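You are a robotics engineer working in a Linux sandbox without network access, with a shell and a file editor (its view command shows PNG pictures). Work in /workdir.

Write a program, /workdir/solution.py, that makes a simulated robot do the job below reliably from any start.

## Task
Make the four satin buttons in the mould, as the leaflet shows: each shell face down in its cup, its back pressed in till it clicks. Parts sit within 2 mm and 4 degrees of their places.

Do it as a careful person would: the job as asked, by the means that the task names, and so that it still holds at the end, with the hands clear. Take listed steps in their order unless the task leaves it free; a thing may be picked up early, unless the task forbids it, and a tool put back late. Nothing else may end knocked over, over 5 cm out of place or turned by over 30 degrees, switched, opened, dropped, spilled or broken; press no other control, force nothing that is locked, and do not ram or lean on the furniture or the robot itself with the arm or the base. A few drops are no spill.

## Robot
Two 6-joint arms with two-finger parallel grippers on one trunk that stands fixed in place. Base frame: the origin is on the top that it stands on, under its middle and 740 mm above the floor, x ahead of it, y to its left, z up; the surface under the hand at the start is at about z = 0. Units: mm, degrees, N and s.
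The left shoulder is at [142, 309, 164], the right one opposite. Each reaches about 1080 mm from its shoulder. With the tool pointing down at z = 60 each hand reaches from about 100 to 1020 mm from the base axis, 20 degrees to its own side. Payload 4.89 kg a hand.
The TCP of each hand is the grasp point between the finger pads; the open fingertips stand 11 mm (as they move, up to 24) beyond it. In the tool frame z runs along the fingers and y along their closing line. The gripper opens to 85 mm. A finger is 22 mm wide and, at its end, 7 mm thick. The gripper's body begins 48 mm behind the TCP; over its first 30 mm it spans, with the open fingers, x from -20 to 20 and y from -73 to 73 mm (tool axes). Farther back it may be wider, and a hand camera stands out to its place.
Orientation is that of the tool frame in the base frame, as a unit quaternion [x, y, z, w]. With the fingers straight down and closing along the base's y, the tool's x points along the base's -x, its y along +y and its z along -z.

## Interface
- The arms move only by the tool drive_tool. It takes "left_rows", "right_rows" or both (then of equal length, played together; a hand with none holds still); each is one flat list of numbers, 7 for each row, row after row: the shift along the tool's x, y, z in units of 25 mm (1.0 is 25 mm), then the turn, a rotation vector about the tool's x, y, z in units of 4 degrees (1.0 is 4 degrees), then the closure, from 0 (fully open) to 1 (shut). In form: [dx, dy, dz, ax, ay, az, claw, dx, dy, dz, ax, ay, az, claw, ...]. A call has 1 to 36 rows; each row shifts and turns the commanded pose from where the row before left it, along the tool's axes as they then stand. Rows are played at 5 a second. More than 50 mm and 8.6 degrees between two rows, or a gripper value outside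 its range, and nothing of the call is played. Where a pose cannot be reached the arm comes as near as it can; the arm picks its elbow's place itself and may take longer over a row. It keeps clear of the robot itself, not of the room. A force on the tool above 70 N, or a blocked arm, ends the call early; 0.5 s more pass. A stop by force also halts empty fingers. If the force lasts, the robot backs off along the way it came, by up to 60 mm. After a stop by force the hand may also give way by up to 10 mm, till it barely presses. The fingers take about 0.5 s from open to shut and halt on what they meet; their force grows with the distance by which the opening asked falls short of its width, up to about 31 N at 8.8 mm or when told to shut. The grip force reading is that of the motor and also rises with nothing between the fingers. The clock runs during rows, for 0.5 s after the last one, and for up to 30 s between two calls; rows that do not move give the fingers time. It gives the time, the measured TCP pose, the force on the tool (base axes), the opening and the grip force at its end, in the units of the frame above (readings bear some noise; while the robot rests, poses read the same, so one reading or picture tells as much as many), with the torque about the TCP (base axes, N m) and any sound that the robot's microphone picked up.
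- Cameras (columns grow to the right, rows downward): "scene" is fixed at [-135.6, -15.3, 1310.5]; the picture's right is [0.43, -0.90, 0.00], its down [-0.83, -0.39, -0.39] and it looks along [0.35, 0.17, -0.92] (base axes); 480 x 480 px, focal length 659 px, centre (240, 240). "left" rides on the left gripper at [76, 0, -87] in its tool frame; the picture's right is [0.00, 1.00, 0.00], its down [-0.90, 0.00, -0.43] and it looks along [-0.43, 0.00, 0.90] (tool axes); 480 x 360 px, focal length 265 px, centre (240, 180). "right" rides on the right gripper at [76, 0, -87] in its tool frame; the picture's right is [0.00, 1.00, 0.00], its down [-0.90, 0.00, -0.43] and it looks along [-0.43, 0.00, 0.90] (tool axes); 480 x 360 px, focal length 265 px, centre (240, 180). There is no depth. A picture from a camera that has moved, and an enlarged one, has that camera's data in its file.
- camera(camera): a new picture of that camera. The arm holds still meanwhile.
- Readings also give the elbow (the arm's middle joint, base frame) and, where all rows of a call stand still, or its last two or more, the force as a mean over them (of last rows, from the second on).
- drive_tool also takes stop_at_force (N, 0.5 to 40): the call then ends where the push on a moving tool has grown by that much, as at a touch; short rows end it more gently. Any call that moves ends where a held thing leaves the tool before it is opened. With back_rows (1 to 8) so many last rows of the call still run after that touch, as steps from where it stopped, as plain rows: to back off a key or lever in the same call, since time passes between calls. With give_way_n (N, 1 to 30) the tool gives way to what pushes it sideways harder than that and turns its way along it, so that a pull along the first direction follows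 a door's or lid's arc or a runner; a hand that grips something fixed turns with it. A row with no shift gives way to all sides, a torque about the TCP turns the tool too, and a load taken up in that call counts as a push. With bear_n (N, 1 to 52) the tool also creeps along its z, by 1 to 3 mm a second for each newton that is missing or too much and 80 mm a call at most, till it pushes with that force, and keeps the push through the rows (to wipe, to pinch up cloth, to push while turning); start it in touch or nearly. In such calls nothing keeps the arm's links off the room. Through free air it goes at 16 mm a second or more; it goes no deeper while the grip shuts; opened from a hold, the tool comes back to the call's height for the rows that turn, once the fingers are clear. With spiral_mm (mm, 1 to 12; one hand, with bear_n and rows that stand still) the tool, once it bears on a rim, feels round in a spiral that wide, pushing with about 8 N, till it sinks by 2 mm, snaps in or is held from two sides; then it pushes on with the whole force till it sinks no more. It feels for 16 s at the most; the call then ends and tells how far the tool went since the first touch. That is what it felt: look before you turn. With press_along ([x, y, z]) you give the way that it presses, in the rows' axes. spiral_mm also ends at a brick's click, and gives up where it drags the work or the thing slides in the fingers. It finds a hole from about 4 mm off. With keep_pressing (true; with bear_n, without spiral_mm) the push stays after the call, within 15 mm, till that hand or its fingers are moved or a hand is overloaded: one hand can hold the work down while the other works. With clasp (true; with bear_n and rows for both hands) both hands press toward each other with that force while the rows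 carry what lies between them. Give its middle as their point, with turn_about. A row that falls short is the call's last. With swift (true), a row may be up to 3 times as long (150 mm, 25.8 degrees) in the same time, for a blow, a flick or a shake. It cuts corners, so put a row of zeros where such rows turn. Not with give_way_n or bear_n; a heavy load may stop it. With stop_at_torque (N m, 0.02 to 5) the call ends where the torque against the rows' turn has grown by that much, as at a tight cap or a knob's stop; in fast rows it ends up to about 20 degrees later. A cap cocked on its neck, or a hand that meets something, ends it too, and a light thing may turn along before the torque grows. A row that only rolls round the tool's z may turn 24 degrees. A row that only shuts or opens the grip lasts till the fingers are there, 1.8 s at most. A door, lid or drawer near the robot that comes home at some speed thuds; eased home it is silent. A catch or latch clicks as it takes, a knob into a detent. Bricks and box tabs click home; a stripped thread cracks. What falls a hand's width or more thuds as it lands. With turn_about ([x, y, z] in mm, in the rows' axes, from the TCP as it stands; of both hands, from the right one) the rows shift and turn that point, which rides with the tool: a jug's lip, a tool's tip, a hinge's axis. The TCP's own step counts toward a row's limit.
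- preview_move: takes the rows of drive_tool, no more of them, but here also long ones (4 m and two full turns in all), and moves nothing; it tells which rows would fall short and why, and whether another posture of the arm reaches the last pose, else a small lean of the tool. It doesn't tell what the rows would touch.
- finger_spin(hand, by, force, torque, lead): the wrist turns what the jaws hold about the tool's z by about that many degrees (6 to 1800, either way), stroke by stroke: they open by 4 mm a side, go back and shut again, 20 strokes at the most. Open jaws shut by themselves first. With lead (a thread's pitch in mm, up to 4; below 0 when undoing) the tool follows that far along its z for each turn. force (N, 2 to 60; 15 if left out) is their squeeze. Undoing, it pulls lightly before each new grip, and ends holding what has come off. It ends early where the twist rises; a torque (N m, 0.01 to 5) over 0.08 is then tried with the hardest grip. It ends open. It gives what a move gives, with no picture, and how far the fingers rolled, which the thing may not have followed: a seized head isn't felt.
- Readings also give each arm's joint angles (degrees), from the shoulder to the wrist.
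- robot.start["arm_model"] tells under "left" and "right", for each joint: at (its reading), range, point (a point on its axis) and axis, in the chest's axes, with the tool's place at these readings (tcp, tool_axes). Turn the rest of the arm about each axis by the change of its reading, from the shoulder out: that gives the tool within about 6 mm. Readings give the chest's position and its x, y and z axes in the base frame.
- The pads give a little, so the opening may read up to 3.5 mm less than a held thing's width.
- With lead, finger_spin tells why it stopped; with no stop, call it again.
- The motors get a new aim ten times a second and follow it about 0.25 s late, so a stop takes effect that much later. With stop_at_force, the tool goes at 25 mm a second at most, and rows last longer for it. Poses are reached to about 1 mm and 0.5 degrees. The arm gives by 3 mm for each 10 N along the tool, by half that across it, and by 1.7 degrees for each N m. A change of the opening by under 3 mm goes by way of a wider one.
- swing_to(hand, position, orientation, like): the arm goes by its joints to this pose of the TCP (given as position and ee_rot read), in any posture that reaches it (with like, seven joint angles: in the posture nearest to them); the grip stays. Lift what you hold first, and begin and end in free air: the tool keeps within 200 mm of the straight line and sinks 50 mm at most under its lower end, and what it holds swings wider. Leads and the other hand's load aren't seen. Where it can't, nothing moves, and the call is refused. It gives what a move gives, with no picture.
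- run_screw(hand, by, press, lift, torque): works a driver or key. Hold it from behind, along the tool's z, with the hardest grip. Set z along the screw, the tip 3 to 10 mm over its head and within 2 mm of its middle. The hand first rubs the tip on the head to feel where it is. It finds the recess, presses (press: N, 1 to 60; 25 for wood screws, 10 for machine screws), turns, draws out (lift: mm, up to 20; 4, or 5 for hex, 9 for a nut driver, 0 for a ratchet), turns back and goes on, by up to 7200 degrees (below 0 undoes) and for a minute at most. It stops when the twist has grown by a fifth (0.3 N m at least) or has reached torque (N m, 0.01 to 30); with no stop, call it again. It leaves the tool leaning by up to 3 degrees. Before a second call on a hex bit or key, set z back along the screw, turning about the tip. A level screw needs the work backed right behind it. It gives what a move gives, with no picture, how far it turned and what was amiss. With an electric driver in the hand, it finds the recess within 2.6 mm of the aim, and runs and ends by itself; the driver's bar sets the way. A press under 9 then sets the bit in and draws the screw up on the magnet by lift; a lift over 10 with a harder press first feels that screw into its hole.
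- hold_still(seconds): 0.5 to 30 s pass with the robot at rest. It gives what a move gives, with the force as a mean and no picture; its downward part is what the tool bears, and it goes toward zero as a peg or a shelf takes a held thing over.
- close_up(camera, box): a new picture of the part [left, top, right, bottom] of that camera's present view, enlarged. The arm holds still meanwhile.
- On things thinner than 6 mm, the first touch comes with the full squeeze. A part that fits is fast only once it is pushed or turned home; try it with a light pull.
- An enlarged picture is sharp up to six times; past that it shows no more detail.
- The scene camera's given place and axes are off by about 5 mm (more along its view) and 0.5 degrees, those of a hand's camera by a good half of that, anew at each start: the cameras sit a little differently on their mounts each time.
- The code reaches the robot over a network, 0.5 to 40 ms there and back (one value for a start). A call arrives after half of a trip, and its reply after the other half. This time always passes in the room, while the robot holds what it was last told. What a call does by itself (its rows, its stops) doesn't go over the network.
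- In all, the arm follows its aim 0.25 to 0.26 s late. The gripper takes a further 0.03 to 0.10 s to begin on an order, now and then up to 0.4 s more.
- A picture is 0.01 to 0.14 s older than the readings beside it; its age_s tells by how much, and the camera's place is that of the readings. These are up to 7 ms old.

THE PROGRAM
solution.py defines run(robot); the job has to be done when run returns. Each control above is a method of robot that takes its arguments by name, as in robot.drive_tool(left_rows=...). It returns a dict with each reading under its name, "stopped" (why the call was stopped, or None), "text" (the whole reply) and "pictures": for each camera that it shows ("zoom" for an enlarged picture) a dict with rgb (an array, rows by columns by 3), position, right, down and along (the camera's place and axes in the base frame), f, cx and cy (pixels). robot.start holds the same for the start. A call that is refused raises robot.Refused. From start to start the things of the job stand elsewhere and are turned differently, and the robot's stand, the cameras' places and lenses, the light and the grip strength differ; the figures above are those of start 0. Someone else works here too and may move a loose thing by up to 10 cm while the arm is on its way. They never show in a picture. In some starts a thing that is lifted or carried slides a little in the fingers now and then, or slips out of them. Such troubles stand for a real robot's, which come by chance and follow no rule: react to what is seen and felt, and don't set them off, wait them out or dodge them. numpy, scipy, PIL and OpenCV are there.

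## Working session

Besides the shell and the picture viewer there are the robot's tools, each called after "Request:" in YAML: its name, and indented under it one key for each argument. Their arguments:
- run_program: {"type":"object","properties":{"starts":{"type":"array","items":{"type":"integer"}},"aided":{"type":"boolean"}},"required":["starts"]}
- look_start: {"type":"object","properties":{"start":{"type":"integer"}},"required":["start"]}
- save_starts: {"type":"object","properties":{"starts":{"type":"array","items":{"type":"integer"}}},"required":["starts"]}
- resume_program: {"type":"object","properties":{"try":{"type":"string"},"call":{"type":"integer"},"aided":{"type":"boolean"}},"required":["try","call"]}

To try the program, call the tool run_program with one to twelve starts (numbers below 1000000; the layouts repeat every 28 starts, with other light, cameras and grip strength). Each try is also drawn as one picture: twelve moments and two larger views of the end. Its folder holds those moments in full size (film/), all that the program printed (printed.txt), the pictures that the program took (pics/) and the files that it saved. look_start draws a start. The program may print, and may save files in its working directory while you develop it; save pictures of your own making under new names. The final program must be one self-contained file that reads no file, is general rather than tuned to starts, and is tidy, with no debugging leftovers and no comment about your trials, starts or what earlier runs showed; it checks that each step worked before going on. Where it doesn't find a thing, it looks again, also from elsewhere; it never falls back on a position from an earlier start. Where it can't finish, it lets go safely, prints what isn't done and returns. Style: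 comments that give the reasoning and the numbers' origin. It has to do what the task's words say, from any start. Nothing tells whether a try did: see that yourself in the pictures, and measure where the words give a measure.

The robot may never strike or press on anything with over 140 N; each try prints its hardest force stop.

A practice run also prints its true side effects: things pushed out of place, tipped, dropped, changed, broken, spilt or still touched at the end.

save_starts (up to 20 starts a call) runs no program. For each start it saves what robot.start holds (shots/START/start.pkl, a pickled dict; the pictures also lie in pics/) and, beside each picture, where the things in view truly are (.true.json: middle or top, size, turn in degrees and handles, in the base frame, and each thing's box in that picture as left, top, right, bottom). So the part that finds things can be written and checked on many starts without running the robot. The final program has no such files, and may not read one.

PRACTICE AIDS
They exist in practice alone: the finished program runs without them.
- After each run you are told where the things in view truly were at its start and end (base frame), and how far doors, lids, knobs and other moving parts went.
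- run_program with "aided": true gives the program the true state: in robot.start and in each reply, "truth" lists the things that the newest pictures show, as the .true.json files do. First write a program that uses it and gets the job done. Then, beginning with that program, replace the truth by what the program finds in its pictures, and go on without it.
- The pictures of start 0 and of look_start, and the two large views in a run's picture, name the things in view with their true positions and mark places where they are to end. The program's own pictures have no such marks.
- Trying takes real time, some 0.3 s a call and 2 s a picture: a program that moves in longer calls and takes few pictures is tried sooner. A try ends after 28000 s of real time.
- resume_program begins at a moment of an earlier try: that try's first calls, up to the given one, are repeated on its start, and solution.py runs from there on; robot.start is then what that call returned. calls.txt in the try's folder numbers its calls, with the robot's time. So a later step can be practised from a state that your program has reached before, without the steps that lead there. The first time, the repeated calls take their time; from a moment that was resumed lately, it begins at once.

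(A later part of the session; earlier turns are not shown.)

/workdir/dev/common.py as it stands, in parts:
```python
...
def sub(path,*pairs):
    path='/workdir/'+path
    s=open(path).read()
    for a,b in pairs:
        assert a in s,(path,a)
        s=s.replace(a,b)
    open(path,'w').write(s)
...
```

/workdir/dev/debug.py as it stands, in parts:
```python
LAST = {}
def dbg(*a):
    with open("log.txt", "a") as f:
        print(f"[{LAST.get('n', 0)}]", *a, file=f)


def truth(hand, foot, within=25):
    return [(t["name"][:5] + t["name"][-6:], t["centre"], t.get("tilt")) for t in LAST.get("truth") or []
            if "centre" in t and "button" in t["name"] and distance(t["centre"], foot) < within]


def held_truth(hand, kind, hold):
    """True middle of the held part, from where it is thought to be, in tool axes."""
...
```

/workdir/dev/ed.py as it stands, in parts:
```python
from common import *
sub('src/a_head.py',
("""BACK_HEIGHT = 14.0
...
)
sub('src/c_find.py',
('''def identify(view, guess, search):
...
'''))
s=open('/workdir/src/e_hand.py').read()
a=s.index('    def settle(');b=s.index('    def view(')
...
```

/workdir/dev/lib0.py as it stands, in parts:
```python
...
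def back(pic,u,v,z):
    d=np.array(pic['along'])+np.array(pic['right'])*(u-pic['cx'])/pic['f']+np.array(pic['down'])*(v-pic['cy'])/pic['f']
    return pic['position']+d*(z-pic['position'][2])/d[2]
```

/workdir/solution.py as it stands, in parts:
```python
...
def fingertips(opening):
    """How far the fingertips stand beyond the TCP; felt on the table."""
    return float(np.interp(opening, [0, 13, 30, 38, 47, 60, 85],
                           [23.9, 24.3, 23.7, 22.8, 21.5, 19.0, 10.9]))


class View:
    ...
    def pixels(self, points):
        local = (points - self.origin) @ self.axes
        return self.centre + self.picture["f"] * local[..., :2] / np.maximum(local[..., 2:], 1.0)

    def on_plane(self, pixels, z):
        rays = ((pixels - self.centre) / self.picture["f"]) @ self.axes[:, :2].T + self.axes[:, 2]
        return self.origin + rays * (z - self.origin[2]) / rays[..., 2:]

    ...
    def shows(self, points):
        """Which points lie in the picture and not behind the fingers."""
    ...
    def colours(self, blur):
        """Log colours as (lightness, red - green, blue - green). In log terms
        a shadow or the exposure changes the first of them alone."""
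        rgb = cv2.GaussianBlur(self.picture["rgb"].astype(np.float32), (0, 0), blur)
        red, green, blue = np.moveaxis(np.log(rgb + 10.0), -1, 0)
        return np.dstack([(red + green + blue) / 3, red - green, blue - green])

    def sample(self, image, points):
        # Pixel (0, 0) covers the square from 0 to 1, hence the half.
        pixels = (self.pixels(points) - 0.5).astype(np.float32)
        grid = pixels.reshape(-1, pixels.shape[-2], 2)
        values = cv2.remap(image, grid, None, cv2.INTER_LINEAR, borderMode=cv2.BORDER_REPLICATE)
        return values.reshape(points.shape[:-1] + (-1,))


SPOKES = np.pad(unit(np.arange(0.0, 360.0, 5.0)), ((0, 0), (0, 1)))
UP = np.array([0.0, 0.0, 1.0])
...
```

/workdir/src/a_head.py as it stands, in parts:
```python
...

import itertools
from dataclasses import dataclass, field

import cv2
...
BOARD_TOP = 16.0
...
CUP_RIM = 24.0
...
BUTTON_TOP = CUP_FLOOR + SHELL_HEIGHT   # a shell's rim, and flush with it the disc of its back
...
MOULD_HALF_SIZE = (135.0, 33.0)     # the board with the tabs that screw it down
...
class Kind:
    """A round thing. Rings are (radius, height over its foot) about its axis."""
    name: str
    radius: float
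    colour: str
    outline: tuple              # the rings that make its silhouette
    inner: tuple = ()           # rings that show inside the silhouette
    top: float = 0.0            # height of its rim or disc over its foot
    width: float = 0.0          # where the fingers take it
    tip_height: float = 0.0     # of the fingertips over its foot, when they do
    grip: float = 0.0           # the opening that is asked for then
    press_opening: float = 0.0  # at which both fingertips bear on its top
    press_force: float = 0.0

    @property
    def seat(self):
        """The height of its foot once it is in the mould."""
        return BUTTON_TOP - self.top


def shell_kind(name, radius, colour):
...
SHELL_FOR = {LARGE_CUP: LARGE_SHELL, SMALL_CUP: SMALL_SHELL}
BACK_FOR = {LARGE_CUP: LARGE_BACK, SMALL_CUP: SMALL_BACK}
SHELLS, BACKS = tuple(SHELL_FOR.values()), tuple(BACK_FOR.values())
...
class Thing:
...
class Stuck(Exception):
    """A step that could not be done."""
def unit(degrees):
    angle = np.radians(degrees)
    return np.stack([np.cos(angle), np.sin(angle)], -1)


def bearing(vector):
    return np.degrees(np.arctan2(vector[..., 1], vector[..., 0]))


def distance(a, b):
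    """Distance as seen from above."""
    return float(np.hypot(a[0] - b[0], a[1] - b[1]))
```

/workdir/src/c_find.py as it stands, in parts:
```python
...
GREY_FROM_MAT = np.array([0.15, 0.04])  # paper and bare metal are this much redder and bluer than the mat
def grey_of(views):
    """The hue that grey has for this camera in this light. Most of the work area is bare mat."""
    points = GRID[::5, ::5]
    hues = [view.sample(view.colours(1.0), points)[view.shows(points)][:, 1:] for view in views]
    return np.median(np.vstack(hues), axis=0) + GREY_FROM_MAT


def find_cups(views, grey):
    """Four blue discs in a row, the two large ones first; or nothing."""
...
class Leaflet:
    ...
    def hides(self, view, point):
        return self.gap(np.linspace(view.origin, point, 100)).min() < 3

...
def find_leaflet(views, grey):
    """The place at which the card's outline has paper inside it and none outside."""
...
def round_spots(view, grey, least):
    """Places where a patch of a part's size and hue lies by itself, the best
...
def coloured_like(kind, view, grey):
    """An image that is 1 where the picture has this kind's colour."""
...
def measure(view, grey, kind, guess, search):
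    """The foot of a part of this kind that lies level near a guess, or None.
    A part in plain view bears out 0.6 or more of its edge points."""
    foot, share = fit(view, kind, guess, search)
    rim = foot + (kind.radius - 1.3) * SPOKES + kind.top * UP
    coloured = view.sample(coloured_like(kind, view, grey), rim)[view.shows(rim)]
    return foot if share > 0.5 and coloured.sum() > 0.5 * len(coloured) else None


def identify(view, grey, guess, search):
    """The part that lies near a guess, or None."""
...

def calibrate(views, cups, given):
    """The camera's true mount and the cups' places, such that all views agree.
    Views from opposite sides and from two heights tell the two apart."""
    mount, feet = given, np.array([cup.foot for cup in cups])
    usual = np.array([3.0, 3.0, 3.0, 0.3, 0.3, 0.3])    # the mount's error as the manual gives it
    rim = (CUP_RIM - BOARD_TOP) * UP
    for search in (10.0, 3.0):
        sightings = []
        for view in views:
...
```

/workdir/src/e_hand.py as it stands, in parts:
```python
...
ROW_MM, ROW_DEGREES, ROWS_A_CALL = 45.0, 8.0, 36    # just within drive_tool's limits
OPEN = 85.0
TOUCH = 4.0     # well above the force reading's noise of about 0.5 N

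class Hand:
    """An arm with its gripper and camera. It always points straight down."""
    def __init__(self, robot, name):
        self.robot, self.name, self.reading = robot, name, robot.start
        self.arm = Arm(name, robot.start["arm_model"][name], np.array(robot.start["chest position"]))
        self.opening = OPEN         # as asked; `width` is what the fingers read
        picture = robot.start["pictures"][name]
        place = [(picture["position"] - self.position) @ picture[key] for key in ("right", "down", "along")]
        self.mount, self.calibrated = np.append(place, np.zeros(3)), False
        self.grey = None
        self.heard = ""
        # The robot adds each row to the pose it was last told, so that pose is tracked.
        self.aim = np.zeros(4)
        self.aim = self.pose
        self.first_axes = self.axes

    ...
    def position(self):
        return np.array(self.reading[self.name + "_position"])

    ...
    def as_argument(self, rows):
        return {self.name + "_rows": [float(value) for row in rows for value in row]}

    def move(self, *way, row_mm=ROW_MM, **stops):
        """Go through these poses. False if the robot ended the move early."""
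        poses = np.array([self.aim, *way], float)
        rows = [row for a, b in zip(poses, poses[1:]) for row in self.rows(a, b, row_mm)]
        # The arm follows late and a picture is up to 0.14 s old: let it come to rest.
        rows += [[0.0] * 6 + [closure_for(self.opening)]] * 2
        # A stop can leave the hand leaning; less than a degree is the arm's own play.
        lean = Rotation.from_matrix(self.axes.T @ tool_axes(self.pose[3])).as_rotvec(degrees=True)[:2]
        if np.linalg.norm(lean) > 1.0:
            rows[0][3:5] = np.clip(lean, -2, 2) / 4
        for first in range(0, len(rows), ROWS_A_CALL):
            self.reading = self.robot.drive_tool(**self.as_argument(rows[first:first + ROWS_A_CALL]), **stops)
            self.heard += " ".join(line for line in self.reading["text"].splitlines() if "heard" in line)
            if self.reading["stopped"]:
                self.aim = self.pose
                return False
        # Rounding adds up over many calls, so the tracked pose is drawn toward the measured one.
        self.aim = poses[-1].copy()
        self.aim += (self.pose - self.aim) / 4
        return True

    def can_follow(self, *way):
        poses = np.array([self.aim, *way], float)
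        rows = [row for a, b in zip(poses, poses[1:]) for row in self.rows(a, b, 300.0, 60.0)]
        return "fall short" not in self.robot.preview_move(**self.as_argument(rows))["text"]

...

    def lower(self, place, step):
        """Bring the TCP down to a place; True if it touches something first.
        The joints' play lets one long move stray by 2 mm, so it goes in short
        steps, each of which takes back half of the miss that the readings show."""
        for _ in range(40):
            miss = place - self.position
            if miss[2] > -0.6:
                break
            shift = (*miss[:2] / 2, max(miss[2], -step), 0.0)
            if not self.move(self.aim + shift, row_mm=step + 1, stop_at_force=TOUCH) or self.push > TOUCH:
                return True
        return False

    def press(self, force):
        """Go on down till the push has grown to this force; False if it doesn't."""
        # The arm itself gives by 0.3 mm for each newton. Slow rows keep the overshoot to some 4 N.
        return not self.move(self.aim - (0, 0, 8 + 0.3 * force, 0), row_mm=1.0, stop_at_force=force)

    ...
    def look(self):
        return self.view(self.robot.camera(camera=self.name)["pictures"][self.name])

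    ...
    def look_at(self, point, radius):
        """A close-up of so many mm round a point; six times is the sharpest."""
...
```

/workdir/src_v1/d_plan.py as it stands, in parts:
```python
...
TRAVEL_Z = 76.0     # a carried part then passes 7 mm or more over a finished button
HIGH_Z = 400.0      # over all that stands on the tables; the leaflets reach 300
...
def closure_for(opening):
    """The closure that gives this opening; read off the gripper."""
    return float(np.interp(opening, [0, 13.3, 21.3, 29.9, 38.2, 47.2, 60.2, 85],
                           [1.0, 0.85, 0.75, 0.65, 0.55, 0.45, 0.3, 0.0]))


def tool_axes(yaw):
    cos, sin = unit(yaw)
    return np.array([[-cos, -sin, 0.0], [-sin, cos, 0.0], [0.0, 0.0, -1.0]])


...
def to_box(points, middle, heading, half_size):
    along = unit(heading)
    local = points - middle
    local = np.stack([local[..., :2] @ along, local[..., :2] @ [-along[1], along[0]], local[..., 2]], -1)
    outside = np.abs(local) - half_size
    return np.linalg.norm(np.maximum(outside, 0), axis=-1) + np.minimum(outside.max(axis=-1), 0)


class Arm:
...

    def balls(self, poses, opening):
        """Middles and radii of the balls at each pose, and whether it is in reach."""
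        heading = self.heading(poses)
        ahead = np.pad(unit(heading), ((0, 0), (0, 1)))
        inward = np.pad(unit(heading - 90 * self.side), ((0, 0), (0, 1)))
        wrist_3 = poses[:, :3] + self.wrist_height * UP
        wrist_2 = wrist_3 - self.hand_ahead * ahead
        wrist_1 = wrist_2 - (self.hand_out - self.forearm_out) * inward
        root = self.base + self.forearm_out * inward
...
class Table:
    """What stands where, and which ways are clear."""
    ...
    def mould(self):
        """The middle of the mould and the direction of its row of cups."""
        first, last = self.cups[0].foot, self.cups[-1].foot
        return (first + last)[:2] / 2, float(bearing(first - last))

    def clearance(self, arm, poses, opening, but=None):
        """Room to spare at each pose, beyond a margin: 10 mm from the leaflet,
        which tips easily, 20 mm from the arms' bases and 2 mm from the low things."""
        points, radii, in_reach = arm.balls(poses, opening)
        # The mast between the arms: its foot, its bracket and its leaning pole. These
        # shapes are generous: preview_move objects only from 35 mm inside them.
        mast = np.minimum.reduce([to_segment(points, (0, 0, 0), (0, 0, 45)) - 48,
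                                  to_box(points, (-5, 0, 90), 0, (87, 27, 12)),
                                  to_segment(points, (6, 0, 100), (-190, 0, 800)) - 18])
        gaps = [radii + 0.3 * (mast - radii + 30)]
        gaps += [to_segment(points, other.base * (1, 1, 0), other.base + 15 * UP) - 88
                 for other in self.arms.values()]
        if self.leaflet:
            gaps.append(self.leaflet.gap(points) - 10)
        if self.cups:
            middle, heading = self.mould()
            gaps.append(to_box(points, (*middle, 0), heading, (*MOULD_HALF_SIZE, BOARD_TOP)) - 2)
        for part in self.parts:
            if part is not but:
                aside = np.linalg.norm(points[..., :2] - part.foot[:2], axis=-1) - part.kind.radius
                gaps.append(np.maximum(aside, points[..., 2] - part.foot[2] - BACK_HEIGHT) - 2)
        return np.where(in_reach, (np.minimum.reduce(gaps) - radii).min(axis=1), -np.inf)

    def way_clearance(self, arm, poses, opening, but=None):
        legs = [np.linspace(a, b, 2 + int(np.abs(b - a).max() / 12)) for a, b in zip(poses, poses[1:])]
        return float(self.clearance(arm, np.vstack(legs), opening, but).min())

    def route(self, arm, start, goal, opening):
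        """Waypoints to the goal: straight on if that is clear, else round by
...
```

```bash
cd /workdir; cat > src/f_job.py <<'E'
# --- The job -----------------------------------------------------------------

MIDDLE = np.array([290.0, 100.0])       # of the work area
SURVEY_Z = 340.0                        # the fingertips are then 50 mm over the leaflet
PARKING = {"left": 150.0, "right": -10.0}   # bearings from their bases that leave the other arm its room
TRIES = 6                               # in a row that get no further, before giving up


class Job:
    """One hand works at a time, while the other is parked."""

    def __init__(self, robot):
        self.robot = robot
        self.hands = [Hand(robot, name) for name in ("right", "left")]
        self.table = Table({hand.name: hand.arm for hand in self.hands})
        self.hand = None

    # Moving about.

    def swing(self, hand, place, yaw):
        """Go round the arm's base to a place, over everything."""
        base = hand.arm.base[:2]
        ends = [(np.linalg.norm(at - base), bearing(at - base), turn)
                for at, turn in ((hand.aim[:2], hand.aim[3]), (place, yaw))]
        way = [(*base + reach * unit(angle), HIGH_Z, turn) for reach, angle, turn in np.linspace(*ends, 9)]
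        if not hand.move(*way):
            raise Stuck(f"the {hand.name} arm was stopped on its way")

    def park(self, hand):
        self.swing(hand, hand.arm.base[:2] + 480 * unit(PARKING[hand.name]), PARKING[hand.name])

    def withdraw(self):
        if not self.go(*MIDDLE, HIGH_Z, self.hand.arm.heading(MIDDLE)):
            raise Stuck(f"the {self.hand.name} arm has no clear way up")

    def use(self, hand):
        if hand is not self.hand:
            if self.hand:
                self.withdraw()
                self.park(self.hand)
            self.swing(hand, MIDDLE, hand.arm.heading(MIDDLE))
            self.hand = hand
        if self.table.cups and not hand.calibrated:
            self.calibrate()

    def go(self, *goal):
        """False, and no move, if there is no clear way."""
        hand = self.hand
        way = self.table.route(hand.arm, hand.aim, np.array(goal, float), hand.opening)
        if not way or not hand.can_follow(*way):
            return False
        hand.travel(*way)
        return True

    def approach(self, hands, place, z, opening, but=None):
        """Bring a hand over a place where it is to work at height z, turned so that it has most room."""
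        options = []
        for hand in hands:
            for yaw in hand.arm.yaws(place):
                poses = np.array([(*place[:2], height, yaw) for height in (z(yaw), TRAVEL_Z)])
                room = self.table.way_clearance(hand.arm, poses, opening, but)
                # More than 12 mm to spare isn't worth a turn, nor a little more a change of hands.
                effort = abs(yaw - hand.aim[3]) / 100 if hand is self.hand else 8.0
                if room > 0:
                    options.append((effort + z(yaw) - min(room, 12.0), hand, yaw))
        for _, hand, yaw in sorted(options, key=lambda option: option[0]):
            self.use(hand)
            if not hand.holding:
                hand.opening = opening
            if self.go(*place[:2], TRAVEL_Z, yaw):
                dbg(" approach", hand.name, round(yaw))
                return hand, yaw
        raise Stuck(f"no hand has room at {np.round(place[:2])}")

    # Looking.

    def overviews(self, second_look):
        """Pictures of the work area, taken as they are asked for. Three along the
        table cover it; a second look is across it, outward and then inward."""
        side = self.hand.arm.side
        poses = [(0, side * y, -90 * side) for y in (234, -6, -246)]
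        if second_look:
            poses = [(-20, -200, 0), (-20, 200, 0), (60, 200, -180 * side), (60, -200, -180 * side)]
        for x, y, yaw in poses:
            if self.go(*MIDDLE + (x, y), SURVEY_Z, yaw):
                yield self.hand.look()

    def look_down(self, place):
        """A close-up from nearly straight above, where a thing's height matters
        little and the fingers hide nothing; None if the hand can't get there."""
        hand = self.hand
        for yaw in sorted(hand.arm.yaws(place), key=lambda yaw: abs(yaw - hand.aim[3])):
            pose = np.array([*place[:2] + 45 * unit(yaw), 110.0, yaw])
            if self.table.clearance(hand.arm, pose[None], hand.opening)[0] > 0 and self.go(*pose):
                return hand.look_at(place, 55)
        return None

    def survey(self):
        hand, table, views = self.hand, self.table, []
        for second_look in (False, True):
            views += self.overviews(second_look)
            hand.grey = grey_of(views)
            cups, table.leaflet = find_cups(views, hand.grey), find_leaflet(views, hand.grey)
            if cups and table.leaflet:
                table.cups = cups
                return
        raise Stuck("the mould or the leaflet was not found")

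    def calibrate(self):
        hand, views = self.hand, []
        middle, heading = self.table.mould()
        ahead = hand.arm.heading(middle)
        across = ahead + (heading - ahead) % 180 - 90
        for heights in ((200.0, TRAVEL_Z), (160.0, 110.0)):
            for yaw, z in itertools.product((across, across - 180 * np.sign(across - ahead)), heights):
                # With the fingers just past the row, the camera has all four cups.
                if self.go(*middle + 25 * unit(yaw), z, yaw):
                    views.append(hand.look())
            found = calibrate(views, self.table.cups, hand.mount)
            if found:
                hand.mount, hand.calibrated, hand.grey = found[0], True, grey_of(views)
                for cup, foot in zip(self.table.cups, found[1]):
                    cup.foot = foot
                return
        raise Stuck("the cups could not be measured")

    def search(self, second_look):
        """Note the parts that lie level on the mat. Returns the spots that hold something else."""
        hand, table, odd = self.hand, self.table, []
        for view in self.overviews(second_look):
            for spot in round_spots(view, hand.grey, 0.5 if second_look else 0.6):
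                known = any(distance(spot, part.foot) < 15 for part in table.parts)
                on_mould = table.beside_mould(view.on_plane(view.pixels(spot), BOARD_TOP)) < 0
                if known or on_mould or table.leaflet.hides(view, spot):
                    continue
                part = identify(hand.look_at(spot + 5 * UP, 35), hand.grey, spot, 6.0)
                dbg("spot", spot[:2], part and (part.kind.name, part.foot.round(1)))
                if part and part.kind in table.missing():
                    table.parts.append(part)
                elif all(distance(spot, other) > 20 for other in odd):
                    odd.append(spot)
                if not table.missing():
                    return []
        return odd

    def find_stray(self, odd):
        """The likeliest place of a missing part that lies on the mould or askew, or None."""
        hand, table, matches = self.hand, self.table, []
        for place in [cup.foot + 10 * UP for cup in table.cups] + [spot + 10 * UP for spot in odd[:4]]:
            view = self.look_down(place)
            if view:
                self.note_if_empty(view)
                matches += [(*best_match(view, hand.grey, kind, place, table.all_parts()), kind)
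                            for kind in set(table.missing())]
        dbg("matches", [(round(m[0], 2), m[1][:2].round(), m[2].name) for m in matches])
        score, place, kind = max(matches, key=lambda match: match[0], default=(0.0, None, None))
        return Thing(kind, place) if score > 0.4 else None

    def note_if_empty(self, view):
        for cup in self.table.cups:
            if is_empty(view, self.hand.grey, cup):
                cup.holds.clear()

    def take_stock(self):
        """Find all loose parts anew, and lay a stray one on the mat."""
        table = self.table
        table.parts.clear()
        for second_look in (False, True):
            odd = self.search(second_look)
            stray = self.find_stray(odd) if table.missing() else None
            if stray:
                self.retrieve(stray)
                self.search(False)
            if not table.missing():
                return

    # Handling.

    def pick(self, kind):
        """Take a part from the mat. Returns where its foot then is, in the tool frame."""
        part = next((part for part in self.table.parts if part.kind is kind), None)
        if not part:
            raise Stuck(f"no {kind.name} was found")
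        grip_z = kind.tip_height + fingertips(kind.width)
        dbg("pick", kind.name, part.foot.round(1))
        hand, yaw = self.approach(self.hands, part.foot, lambda yaw: grip_z, kind.width + 14, part)
        self.table.parts.remove(part)

        def locate(guess):
            seen = identify(hand.look_at(guess + 5 * UP, 35), hand.grey, guess, 7.0)
            dbg(" seen", seen and (seen.kind.name, seen.foot.round(1)), truth(hand, guess))
            if not seen or seen.kind is not kind:
                raise Stuck(f"a {kind.name} is no longer where it was")
            return seen.foot

        # The last look is from where the fingertips are just higher than any part.
        foot = locate(part.foot)
        hand.travel((*foot[:2], grip_z + 17, yaw), row_mm=10.0)
        foot = locate(foot)
        if hand.lower(np.append(foot[:2], grip_z), 4.0):
            raise Stuck(f"the fingers met something beside a {kind.name}")
        hand.set_opening(kind.grip)
        if abs(hand.width - kind.width) > 2.5:
            hand.release(kind.width + 14)
            raise Stuck(f"the fingers missed a {kind.name}")
        # The fingers centre it between them.
        hold = (foot - hand.position) @ hand.axes * (1, 0, 1)
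        hand.rise()
        return hold

    def place(self, kind, hold, cup):
        seat = np.append(cup.foot[:2], kind.seat)
        hand, yaw = self.approach([self.hand], seat, lambda yaw: kind.seat + hold[2], kind.width + 8)
        # From 12 mm up even a part that has slid in the fingers is clear of the rim.
        hand.travel((*(seat - hand.axes @ hold + 12 * UP), yaw), row_mm=8.0)
        if not hand.holding:
            raise Stuck(f"a {kind.name} slipped out of the fingers")
        held = hand.position + hand.axes @ hold
        if kind in SHELLS:
            # A shell shows well between the fingers. They hide too much of a back.
            foot = measure(hand.look_at(held + 7 * UP, 30), hand.grey, kind, held, 5.0)
            dbg(" hold", hold.round(1), "fit", foot is not None and ((foot - held) @ hand.axes).round(1), "w", hand.width, held_truth(hand, kind, hold))
            hold = hold if foot is None else (foot - hand.position) @ hand.axes
        else: hand.look_at(held + 7 * UP, 30); dbg(" hold", hold.round(1), "w", hand.width, held_truth(hand, kind, hold))

        target = seat - hand.axes @ hold
        hand.clicked = False
        hand.lower(target - 2 * UP, 2.0)
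        dbg(" down", (hand.position - target).round(1), hand.clicked, hand.width)
        if hand.holding and not hand.clicked:
            # A shell is 4 mm from home when the fingertips reach the rim. A back
            # that has missed the shell's mouth rests on its rim, also 4 mm up.
            short = hand.position[2] - target[2]
            if not -1.5 < short < (7.0 if kind in SHELLS else 3.3):
                raise Stuck(f"a {kind.name} did not go into its place")
        if hand.holding and kind in BACKS:
            hand.press(kind.press_force)
            dbg(" pressed", (hand.position - target).round(1), hand.clicked)
        hand.release(kind.width + 8)

        self.press_flat(kind, seat, yaw)
        if kind in BACKS and not hand.clicked:
            raise Stuck(f"a {kind.name} did not click")
        hand.rise()
        foot = measure(hand.look_at(seat + 7 * UP, 35), hand.grey, kind, seat, 3.0)
        dbg(" placed", foot is not None and (foot - seat)[:2].round(1), truth(hand, seat))
        cup.holds.append(kind)

    def press_flat(self, kind, seat, yaw):
        """A part may rest askew in its place; both fingertips on its top set it
        level. The height at which they end, good to 0.3 mm, tells that it is home."""
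        hand = self.hand
        home = np.append(seat[:2], BUTTON_TOP + fingertips(kind.press_opening))
        hand.travel((*home + 6 * UP, yaw), row_mm=10.0)
        hand.set_opening(kind.press_opening)
        if hand.holding:
            raise Stuck(f"a {kind.name} clings to the fingers")
        hand.lower(home, 2.0)
        for _ in range(3):
            if hand.position[2] > home[2] + 4.5:    # they would press on something else
                break
            hand.press(kind.press_force)
            dbg(" flat", kind.name, round(hand.position[2] - home[2], 1), hand.clicked, hand.push)
            if abs(hand.position[2] - home[2]) < 0.6:
                return
        raise Stuck(f"a {kind.name} does not lie flat in its place")

    def retrieve(self, stray):
        """Take hold of a part however it lies, and lay it on the mat."""
        opening = 2 * stray.kind.radius + 16

        def lowest(yaw):
            # The fingers must close over the cups, which are fixed, and over what they hold.
            return self.table.height_under(stray.foot, yaw, opening) + 1.0 + fingertips(0.0)

        dbg("retrieve", stray.kind.name, stray.foot.round(1), truth(self.hand, stray.foot))
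        hand, yaw = self.approach(self.hands, stray.foot, lowest, opening)
        if hand.lower(np.append(stray.foot[:2], lowest(yaw)), 4.0):
            # The fingertips come forward as they close.
            hand.travel(hand.aim + (0, 0, 1.0 + fingertips(0.0) - fingertips(opening), 0))
        hand.set_opening(0.0)
        dbg(" gripped", hand.width, round(hand.position[2] - fingertips(hand.width), 1))
        if not hand.holding or not hand.move(hand.aim + (0, 0, 8, 0), row_mm=2.0, stop_at_force=8.0):
            hand.release(opening)
            raise Stuck(f"a stray {stray.kind.name} could not be taken")
        hand.rise()
        self.set_down()

    def bare_place(self):
        """A bare patch of mat beside the mould."""
        hand, table = self.hand, self.table
        middle, heading = table.mould()
        places = [np.append(middle + along * unit(heading) + aside * unit(heading + 90), 0.0)
                  for along in range(-120, 121, 40) for aside in (-130, -85, 85, 130)]
        for place in sorted(places, key=lambda place: distance(place, hand.aim)):
            if table.leaflet.gap(place) > 90 and all(distance(place, part.foot) > 55 for part in table.parts):
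                view = self.look_down(place)
                if view and is_bare(view, hand.grey, place):
                    return place
        raise Stuck("there is no room to set a part down")

    def set_down(self):
        place = self.bare_place()
        floor = fingertips(0.0) + 1.0
        hand, yaw = self.approach([self.hand], place, lambda yaw: floor, self.hand.width + 12)
        for _ in range(3):
            hand.lower(np.append(place[:2], floor), 4.0)
            hand.release(hand.width + 12)
            # Shutting the fingers over it shakes off what clings to them, or shows it.
            hand.travel((*place[:2], floor + 22, yaw), row_mm=10.0)
            hand.set_opening(0.0)
            if not hand.holding:
                break
        hand.rise()
        hand.look(); dbg(" set down", place, truth(hand, place, 40))

    def free_hand(self):
        self.hand.rise()
        if self.hand.holding:
            self.set_down()

    # The whole of it.

    def inspect(self):
        """A last look at each button."""
        for cup in self.table.cups:
            kind, view = BACK_FOR[cup.kind], self.look_down(cup.foot + 10 * UP)
            if not view:
                continue
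            foot = measure(view, self.hand.grey, kind, np.append(cup.foot[:2], kind.seat), 4.0)
            dbg("final", foot is not None and (foot - cup.foot)[:2].round(1), truth(self.hand, cup.foot))
            if foot is None or distance(foot, cup.foot) > 2.0:
                self.note_if_empty(view)
                raise Stuck("a button does not show in its place")

    def attempt(self):
        """Do what is left of the job."""
        if self.hand:
            self.free_hand()
        else:
            for hand in self.hands:
                hand.travel((*hand.aim[:2], HIGH_Z, hand.aim[3]))
            self.park(self.hands[1])
            self.use(self.hands[0])
        if not self.table.cups:
            self.survey()
        if not self.hand.calibrated:
            self.calibrate()
        self.take_stock()
        for cup, kind in self.table.steps_left():
            self.place(kind, self.pick(kind), cup)
        self.inspect()

    def work(self):
        """Returns what kept the job from being done, or None."""
        tries, fewest_left = 0, np.inf
        while True:
            try:
                return self.attempt()
            except (Stuck, self.robot.Refused) as trouble:
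                print("Trouble:", trouble)
                self.hand.look(); dbg("TROUBLE", trouble, self.hand.pose.round(1), self.hand.width, [t for t in truth(self.hand, self.hand.position, 200) if t[2] or t[1][2] > 8])
                left = len(self.table.steps_left()) if self.table.cups else np.inf
                tries, fewest_left = 1 if left < fewest_left else tries + 1, min(left, fewest_left)
                if tries >= TRIES:
                    return trouble

    def leave(self):
        try:
            self.free_hand()
            self.withdraw()
        except (Stuck, self.robot.Refused) as trouble:
            print("Could not withdraw:", trouble)


def run(robot):
    job = Job(robot)
    trouble = job.work()
    if job.hand:
        job.leave()
    if trouble:
        left = [kind.name for _, kind in job.table.steps_left()]
        print(f"Not done, because {trouble}. Still to go in: {', '.join(left) or 'not known'}.")
    else:
        print("Four buttons are made.")


E
cd dev; python3 - <<'E'
from common import *
s=open('/workdir/src/e_hand.py').read()
a=s.index('    def can_follow(');b=s.index('    def lower(')
s=s[:a]+'''    def travel(self, *way, row_mm=ROW_MM):
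        """A move that should meet nothing."""
        if not self.move(*way, row_mm=row_mm):
            raise Stuck(f"the {self.name} hand's move was {self.reading['stopped'].split(';')[0]}")

    def can_follow(self, *way):
        poses = np.array([self.aim, *way], float)
        rows = [row for a, b in zip(poses, poses[1:]) for row in self.rows(a, b, 300.0, 60.0)]
        return "fall short" not in self.robot.preview_move(**self.as_argument(rows))["text"]

    def rise(self):
        if self.aim[2] < TRAVEL_Z - 3:
            self.travel((*self.aim[:2], TRAVEL_Z, self.aim[3]), row_mm=15.0)

    def set_opening(self, opening):
        self.opening = opening
        self.move(self.aim)

    def release(self, opening):
        """Let go bit by bit: a light part follows a finger that leaves it quickly."""
        self.play([[0.0] * 6 + [closure_for(self.width + gap)] for gap in (-4, -2, 0, 2, 4)])
        self.set_opening(opening)

'''+s[b:]
open('/workdir/src/e_hand.py','w').write(s)
sub('src/e_hand.py',
("""            self.reading = self.robot.drive_tool(**self.as_argument(rows[first:first + ROWS_A_CALL]), **stops)
            self.heard += " ".join(line for line in self.reading["text"].splitlines() if "heard" in line)
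            if self.reading["stopped"]:
""","""            if not self.play(rows[first:first + ROWS_A_CALL], **stops):
"""),
("""    def move(self, *way""","""    def play(self, rows, **stops):
        self.reading = self.robot.drive_tool(**self.as_argument(rows), **stops)
        sounds = [line for line in self.reading["text"].splitlines() if line.startswith("heard")]
        self.clicked |= any("snap" in line or "click" in line for line in sounds)
        return not self.reading["stopped"]

    def move(self, *way"""),
("""        self.heard = ""
""","""        self.clicked = False
"""),
("""    @property
    def push(self):""","""    @property
    def holding(self):
        return self.width > self.opening + 1.8

    @property
    def push(self):"""),
("OPEN = 85.0\n",""),("self.opening = OPEN         # as asked","self.opening = 85.0         # as asked"),
)
sub('src/d_plan.py',
("""    def balls(self""","""    def yaws(self, place):
        \"\"\"The ways in which the hand can be turned there.\"\"\"
        return self.heading(place) + np.arange(-150, 151, 15)

    def balls(self"""),
("""    def clearance(self""","""    def beside_mould(self, points):
        middle, heading = self.mould()
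        return to_box(points * (1, 1, 0), (*middle, 0), heading, (*MOULD_HALF_SIZE, np.inf))

    def steps_left(self):
        \"\"\"In the leaflet's order: all shells and then all backs, the large ones first.\"\"\"
        return [(cup, kinds[cup.kind]) for kinds in (SHELL_FOR, BACK_FOR) for cup in self.cups
                if kinds[cup.kind] not in cup.holds]

    def missing(self):
        \"\"\"The kinds of part that are neither in the mould nor known to lie somewhere.\"\"\"
        wanted = Counter(kind for _, kind in self.steps_left())
        return list(wanted - Counter(part.kind for part in self.parts))

    def all_parts(self):
        return self.parts + [Thing(kind, np.append(cup.foot[:2], kind.seat))
                             for cup in self.cups for kind in cup.holds]

    def height_under(self, place, yaw, opening):
        \"\"\"The top of the mould, and of its shells, under fingers that close at a place.\"\"\"
        x, y = np.meshgrid(np.linspace(-13, 13, 5), np.linspace(-1, 1, 15) * (opening / 2 + 9))
        points = place + np.stack([x, y, 0 * x], -1) @ tool_axes(yaw).T
        heights = [BOARD_TOP if self.beside_mould(points).min() < 0 else 0.0]
        for cup in self.cups:
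            gap = np.linalg.norm(points[..., :2] - cup.foot[:2], axis=-1).min()
            heights += [CUP_RIM] * int(gap < cup.kind.radius)
            heights += [BUTTON_TOP for kind in cup.holds if gap < kind.radius]
        return max(heights)

    def clearance(self"""))
sub('src/a_head.py',("import itertools\n","import itertools\nfrom collections import Counter\n"))
sub('src/c_find.py',("coloured.sum() > 0.5 * len(coloured)","coloured.sum() > 0.4 * len(coloured)"),
('''def calibrate(views''','''def best_match(view, grey, kind, place, known):
    """How well the picture shows a rim of this kind's colour and size within 40 mm
    of a place, and where. That also finds a part that lies askew or on others."""
    steps = np.arange(-65.0, 66.0)
    points = place + np.stack(np.meshgrid(steps, steps, [0.0]), -1)[:, :, 0]
    counted = view.shows(points)
    for part in known:
        if part.kind.colour == kind.colour:
            middle = view.on_plane(view.pixels(part.foot + part.kind.top * UP), place[2])
            counted &= np.linalg.norm(points - middle, axis=-1) > part.kind.radius + 1
    coloured = view.sample(coloured_like(kind, view, grey), points)[..., 0] * counted
    spread = np.hypot(*np.mgrid[-25:26, -25:26]) - kind.radius
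    rim, around = np.abs(spread + 3) < 2, np.abs(spread - 4) < 2
    score = ndimage.gaussian_filter(cv2.filter2D(coloured, -1, rim / rim.sum() - around / around.sum()), 1.5)
    score[np.linalg.norm(points - place, axis=-1) > 40] = 0.0
    return float(score.max()), points.reshape(-1, 3)[score.argmax()]


def hues_around(view, grey, place, radius):
    """Red and blue, from grey, all over a disc; nothing unless the whole of it shows."""
    points = place + np.linspace(0.2, 1.0, 5)[:, None, None] * radius * SPOKES
    return (view.sample(view.colours(1.0), points)[..., 1:] - grey).T if view.shows(points).all() else None


def is_bare(view, grey, place):
    hues = hues_around(view, grey, place, 30.0)
    return hues is not None and np.mean(np.linalg.norm(hues.T + GREY_FROM_MAT, axis=-1) < 0.09) > 0.97


def is_empty(view, grey, cup):
    hues = hues_around(view, grey, np.append(cup.foot[:2], CUP_RIM), 10.0)
    return hues is not None and np.mean(hues[1] - hues[0] > 0.35) > 0.9


def calibrate(views'''))
# injected drops for practice
open('/workdir/dev/drops.py','w').write('''

import random
RNG = random.Random()
plain_place = Job.place
DROPPED = set()


def dropping_place(self, kind, hold, cup):
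    if (kind, id(cup)) not in DROPPED or RNG.random() < DROP_AGAIN:
        DROPPED.add((kind, id(cup)))
        hand = self.hand
        goal = np.array([*cup.foot[:2], TRAVEL_Z, hand.aim[3]])
        mode = RNG.choice(["path", "path", "over", "low"])
        rows = hand.rows(hand.aim, goal)
        n = len(rows)
        rows += [[0.0] * 6 + [closure_for(hand.opening)]] * 3
        k = RNG.randrange(max(n - 2, 0), n + 1) if mode == "path" else 99
        for row in range(k, len(rows)):
            rows[row] = rows[row][:6] + [closure_for(kind.width + 6)]
        hand.play(rows); hand.aim = goal
        if mode == "low":
            hand.move(hand.aim - (RNG.uniform(-3, 3), RNG.uniform(-3, 3), RNG.uniform(5, 15), 0))
        hand.set_opening(kind.width + 6); hand.move(hand.aim + (0, 0, 25, 0)); hand.set_opening(kind.grip)
        hand.look()
        placed = [p for p in self.table.all_parts() if p.kind is kind]
        ts = [t for t in LAST.get("truth") or [] if t["name"].startswith(kind.name[:5]) and t["name"].endswith(kind.name[-4:])
              and all(distance(t["centre"], p.foot) > 6 or t["centre"][2] > p.foot[2] + 10 for p in placed)]
        dbg("DROP", kind.name, mode, [((np.array(t["centre"]) - (*cup.foot[:2], 0)).round().tolist(), t["tilt"]) for t in ts])
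        raise Stuck("practice drop")
    plain_place(self, kind, hold, cup)


DROP_AGAIN = 0.0
Job.place = dropping_place
''')
E
cd ..; cat src/[a-f]_*.py dev/debug.py dev/drops.py > solution.py; python3 -c "import solution"; grep -h heard runs/017*/moves.txt | grep -o "heard[^']*" | sort | uniq -c
```

```text
     32 heard: snap
```

Request:
run_program:
  starts: [83,84,85,86]
  aided: true

```text
start 83: the program ran to its end; ended at 665 s after 728 calls; force stops 0; side effects: none; picture: runs/028_start83/film.png
truly, at the start (base frame, mm): large satin button shell middle [406.0, 290.0, 6.0], turned -3.0 degrees; large satin button shell middle [106.0, 63.0, 6.0], turned 34.0 degrees; small satin button shell middle [409.0, 55.0, 6.0], turned 16.0 degrees; small satin button shell middle [257.0, 244.0, 6.0], turned 84.0 degrees; large button back middle [108.0, -65.0, 7.0], turned -27.0 degrees; large button back middle [141.0, 129.0, 7.0], turned 176.0 degrees; small button back middle [390.0, -55.0, 7.0], turned 137.0 degrees; small button back middle [230.0, 142.0, 7.0], turned -157.0 degrees; leaflet middle [553.0, 52.0, 133.0], turned -88.0 degrees; cloth weight middle [480.0, -365.0, 15.0], turned 90.0 degrees; flap template middle [300.0, -245.0, 11.0], turned -178.0 degrees; gold cuff button middle [595.0, 585.0, 6.0], turned 90.0 degrees; cloth weight middle [480.0, -440.0, 15.0], turned 90.0 degrees; black ostrich plume middle [526.0, 622.0, 6.0], turned 179.0 degrees; collar template middle [315.0, -350.0, 11.0], turned 2.0 degrees; black ostrich plume middle [448.0, 622.0, 6.0], turned -178.0 degrees
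truly, at the end (base frame, mm): large satin button shell middle [224.0, 71.0, 6.0], turned -13.0 degrees; large satin button shell middle [310.0, 160.0, 24.0], turned 33.0 degrees; small satin button shell middle [310.0, -16.0, 24.0], turned 19.0 degrees; small satin button shell middle [310.0, 38.0, 24.0], turned 82.0 degrees; large button back middle [224.0, 71.0, 14.0], turned -18.0 degrees; large button back middle [310.0, 160.0, 32.0], turned 178.0 degrees; small button back middle [390.0, -55.0, 7.0], turned 137.0 degrees; small button back middle [230.0, 142.0, 7.0], turned -157.0 degrees; leaflet middle [553.0, 52.0, 133.0], turned -88.0 degrees
Trouble: practice drop
Trouble: practice drop
Trouble: practice drop
Trouble: practice drop
Trouble: practice drop
Trouble: practice drop
Trouble: a large back is no longer where it was
Trouble: the fingers met something beside a large back
Trouble: a large back is no longer where it was
Trouble: the fingers met something beside a large back
Trouble: the fingers met something beside a large back
Not done, because the fingers met something beside a large back. Still to go in: large back, small back, small back.

start 84: the program ran to its end; ended at 571 s after 694 calls; force stops 0; side effects: none; picture: runs/028_start84/film.png
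truly, at the start (base frame, mm): large satin button shell middle [95.0, 177.0, 6.0], turned -109.0 degrees; small satin button shell middle [225.0, -16.0, 6.0], turned -20.0 degrees; small satin button shell middle [366.0, 242.0, 6.0], turned -96.0 degrees; large button back middle [161.0, 54.0, 7.0], turned -24.0 degrees; large button back middle [354.0, 349.0, 7.0], turned -138.0 degrees; small button back middle [228.0, 164.0, 7.0], turned -77.0 degrees; small button back middle [237.0, 39.0, 7.0], turned -41.0 degrees; black ostrich plume middle [448.0, 672.0, 6.0], turned -178.0 degrees; white ostrich plume middle [378.0, 672.0, 6.0], turned 177.0 degrees; black ostrich plume middle [526.0, 672.0, 6.0], turned 179.0 degrees; gold cuff button middle [595.0, 635.0, 6.0], turned 90.0 degrees; leaflet middle [522.0, 208.0, 133.0], turned -93.0 degrees; flap template middle [300.0, -195.0, 11.0], turned -178.0 degrees; cloth weight middle [480.0, -315.0, 15.0], turned 90.0 degrees
truly, at the end (base frame, mm): large satin button shell middle [310.0, 210.0, 24.0], turned -111.0 degrees; large satin button shell middle [310.0, 146.0, 24.0], turned 36.0 degrees; small satin button shell middle [310.0, 88.0, 24.0], turned -49.0 degrees; small satin button shell middle [332.0, 114.0, 22.0], turned -97.0 degrees; large button back middle [161.0, 54.0, 7.0], turned -24.0 degrees; large button back middle [354.0, 349.0, 7.0], turned -138.0 degrees; small button back middle [228.0, 164.0, 7.0], turned -77.0 degrees; small button back middle [237.0, 39.0, 7.0], turned -41.0 degrees; leaflet middle [522.0, 208.0, 133.0], turned -93.0 degrees
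Trouble: practice drop
Trouble: practice drop
Trouble: practice drop
Trouble: a stray small shell could not be taken
Trouble: the right hand's move was stopped in row 3 (right hand): the held thing left the tool
Trouble: practice drop
Trouble: a stray small shell could not be taken
Trouble: a stray small shell could not be taken
Trouble: a stray small shell could not be taken
Trouble: a stray small shell could not be taken
Trouble: a stray small shell could not be taken
Not done, because a stray small shell could not be taken. Still to go in: small shell, large back, large back, small back, small back.

start 85: the program ran to its end; ended at 778 s after 826 calls; force stops 0; side effects: none; picture: runs/028_start85/film.png
truly, at the start (base frame, mm): large satin button shell middle [148.0, 165.0, 6.0], turned -71.0 degrees; small satin button shell middle [393.0, 445.0, 6.0], turned 39.0 degrees; small satin button shell middle [195.0, 61.0, 6.0], turned -66.0 degrees; large button back middle [215.0, -50.0, 7.0], turned -76.0 degrees; large button back middle [399.0, 108.0, 7.0], turned 125.0 degrees; small button back middle [347.0, -42.0, 7.0], turned -129.0 degrees; small button back middle [342.0, -108.0, 7.0], turned -151.0 degrees; leaflet middle [544.0, 67.0, 133.0], turned -92.0 degrees; gold cuff button middle [595.0, 635.0, 6.0], turned 90.0 degrees; black ostrich plume middle [526.0, 672.0, 6.0], turned 179.0 degrees; black ostrich plume middle [448.0, 672.0, 6.0], turned -178.0 degrees; white ostrich plume middle [378.0, 672.0, 6.0], turned 177.0 degrees; flap template middle [300.0, -195.0, 11.0], turned -178.0 degrees; leaflet middle [691.0, 930.0, 149.0], turned -90.0 degrees
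truly, at the end (base frame, mm): large satin button shell middle [224.0, 162.0, 6.0], turned 143.0 degrees; large satin button shell middle [310.0, 210.0, 24.0], turned -68.0 degrees; small satin button shell middle [310.0, 88.0, 24.0], turned 39.0 degrees; small satin button shell middle [310.0, 34.0, 24.0], turned -37.0 degrees; large button back middle [224.0, 162.0, 14.0], turned -66.0 degrees; large button back middle [310.0, 210.0, 32.0], turned 120.0 degrees; small button back middle [347.0, -42.0, 7.0], turned -129.0 degrees; small button back middle [342.0, -108.0, 7.0], turned -151.0 degrees; leaflet middle [624.0, -585.0, 133.0], turned -90.0 degrees; cloth weight middle [480.0, -540.0, 15.0], turned 90.0 degrees; cloth weight middle [480.0, -465.0, 15.0], turned 90.0 degrees; leaflet middle [544.0, 67.0, 133.0], turned -92.0 degrees; cloth weight middle [480.0, -390.0, 15.0], turned 90.0 degrees; cloth weight middle [480.0, -315.0, 15.0], turned 90.0 degrees
Trouble: practice drop
Trouble: practice drop
Trouble: practice drop
Trouble: practice drop
Trouble: practice drop
Trouble: practice drop
Trouble: a large back is no longer where it was
Trouble: a large back is no longer where it was
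Trouble: a large back is no longer where it was
Trouble: a large back is no longer where it was
Trouble: a large back is no longer where it was
Not done, because a large back is no longer where it was. Still to go in: large back, small back, small back.

start 86: the program ran to its end; ended at 959 s after 1029 calls; force stops 0; side effects: none; picture: runs/028_start86/film.png
truly, at the start (base frame, mm): large satin button shell middle [180.0, 139.0, 6.0], turned 28.0 degrees; large satin button shell middle [386.0, -130.0, 6.0], turned 169.0 degrees; small satin button shell middle [371.0, 70.0, 6.0], turned -4.0 degrees; small satin button shell middle [407.0, 358.0, 6.0], turned 36.0 degrees; large button back middle [326.0, -140.0, 7.0], turned -159.0 degrees; large button back middle [375.0, 3.0, 7.0], turned 162.0 degrees; small button back middle [100.0, -9.0, 7.0], turned 85.0 degrees; small button back middle [302.0, 245.0, 7.0], turned -62.0 degrees; leaflet middle [547.0, 106.0, 133.0], turned -93.0 degrees; cloth weight middle [480.0, -365.0, 15.0], turned 90.0 degrees; gold cuff button middle [595.0, 585.0, 6.0], turned 90.0 degrees; cloth weight middle [480.0, -440.0, 15.0], turned 90.0 degrees; black ostrich plume middle [526.0, 622.0, 6.0], turned 179.0 degrees; flap template middle [300.0, -245.0, 11.0], turned -178.0 degrees; collar template middle [315.0, -350.0, 11.0], turned 2.0 degrees
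truly, at the end (base frame, mm): large satin button shell middle [310.0, 96.0, 24.0], turned 40.0 degrees; large satin button shell middle [310.0, 160.0, 24.0], turned 167.0 degrees; small satin button shell middle [310.0, -16.0, 24.0], turned -29.0 degrees; small satin button shell middle [310.0, 38.0, 24.0], turned 39.0 degrees; large button back middle [310.0, 96.0, 32.0], turned -168.0 degrees; large button back middle [310.0, 160.0, 32.0], turned 161.0 degrees; small button back middle [310.0, -16.0, 32.0], turned 91.0 degrees; small button back middle [310.0, 38.0, 32.0], turned -59.0 degrees; leaflet middle [547.0, 106.0, 133.0], turned -93.0 degrees
Trouble: practice drop
Trouble: practice drop
Trouble: practice drop
Trouble: practice drop
Trouble: practice drop
Trouble: practice drop
Trouble: practice drop
Trouble: practice drop
Four buttons are made.
```

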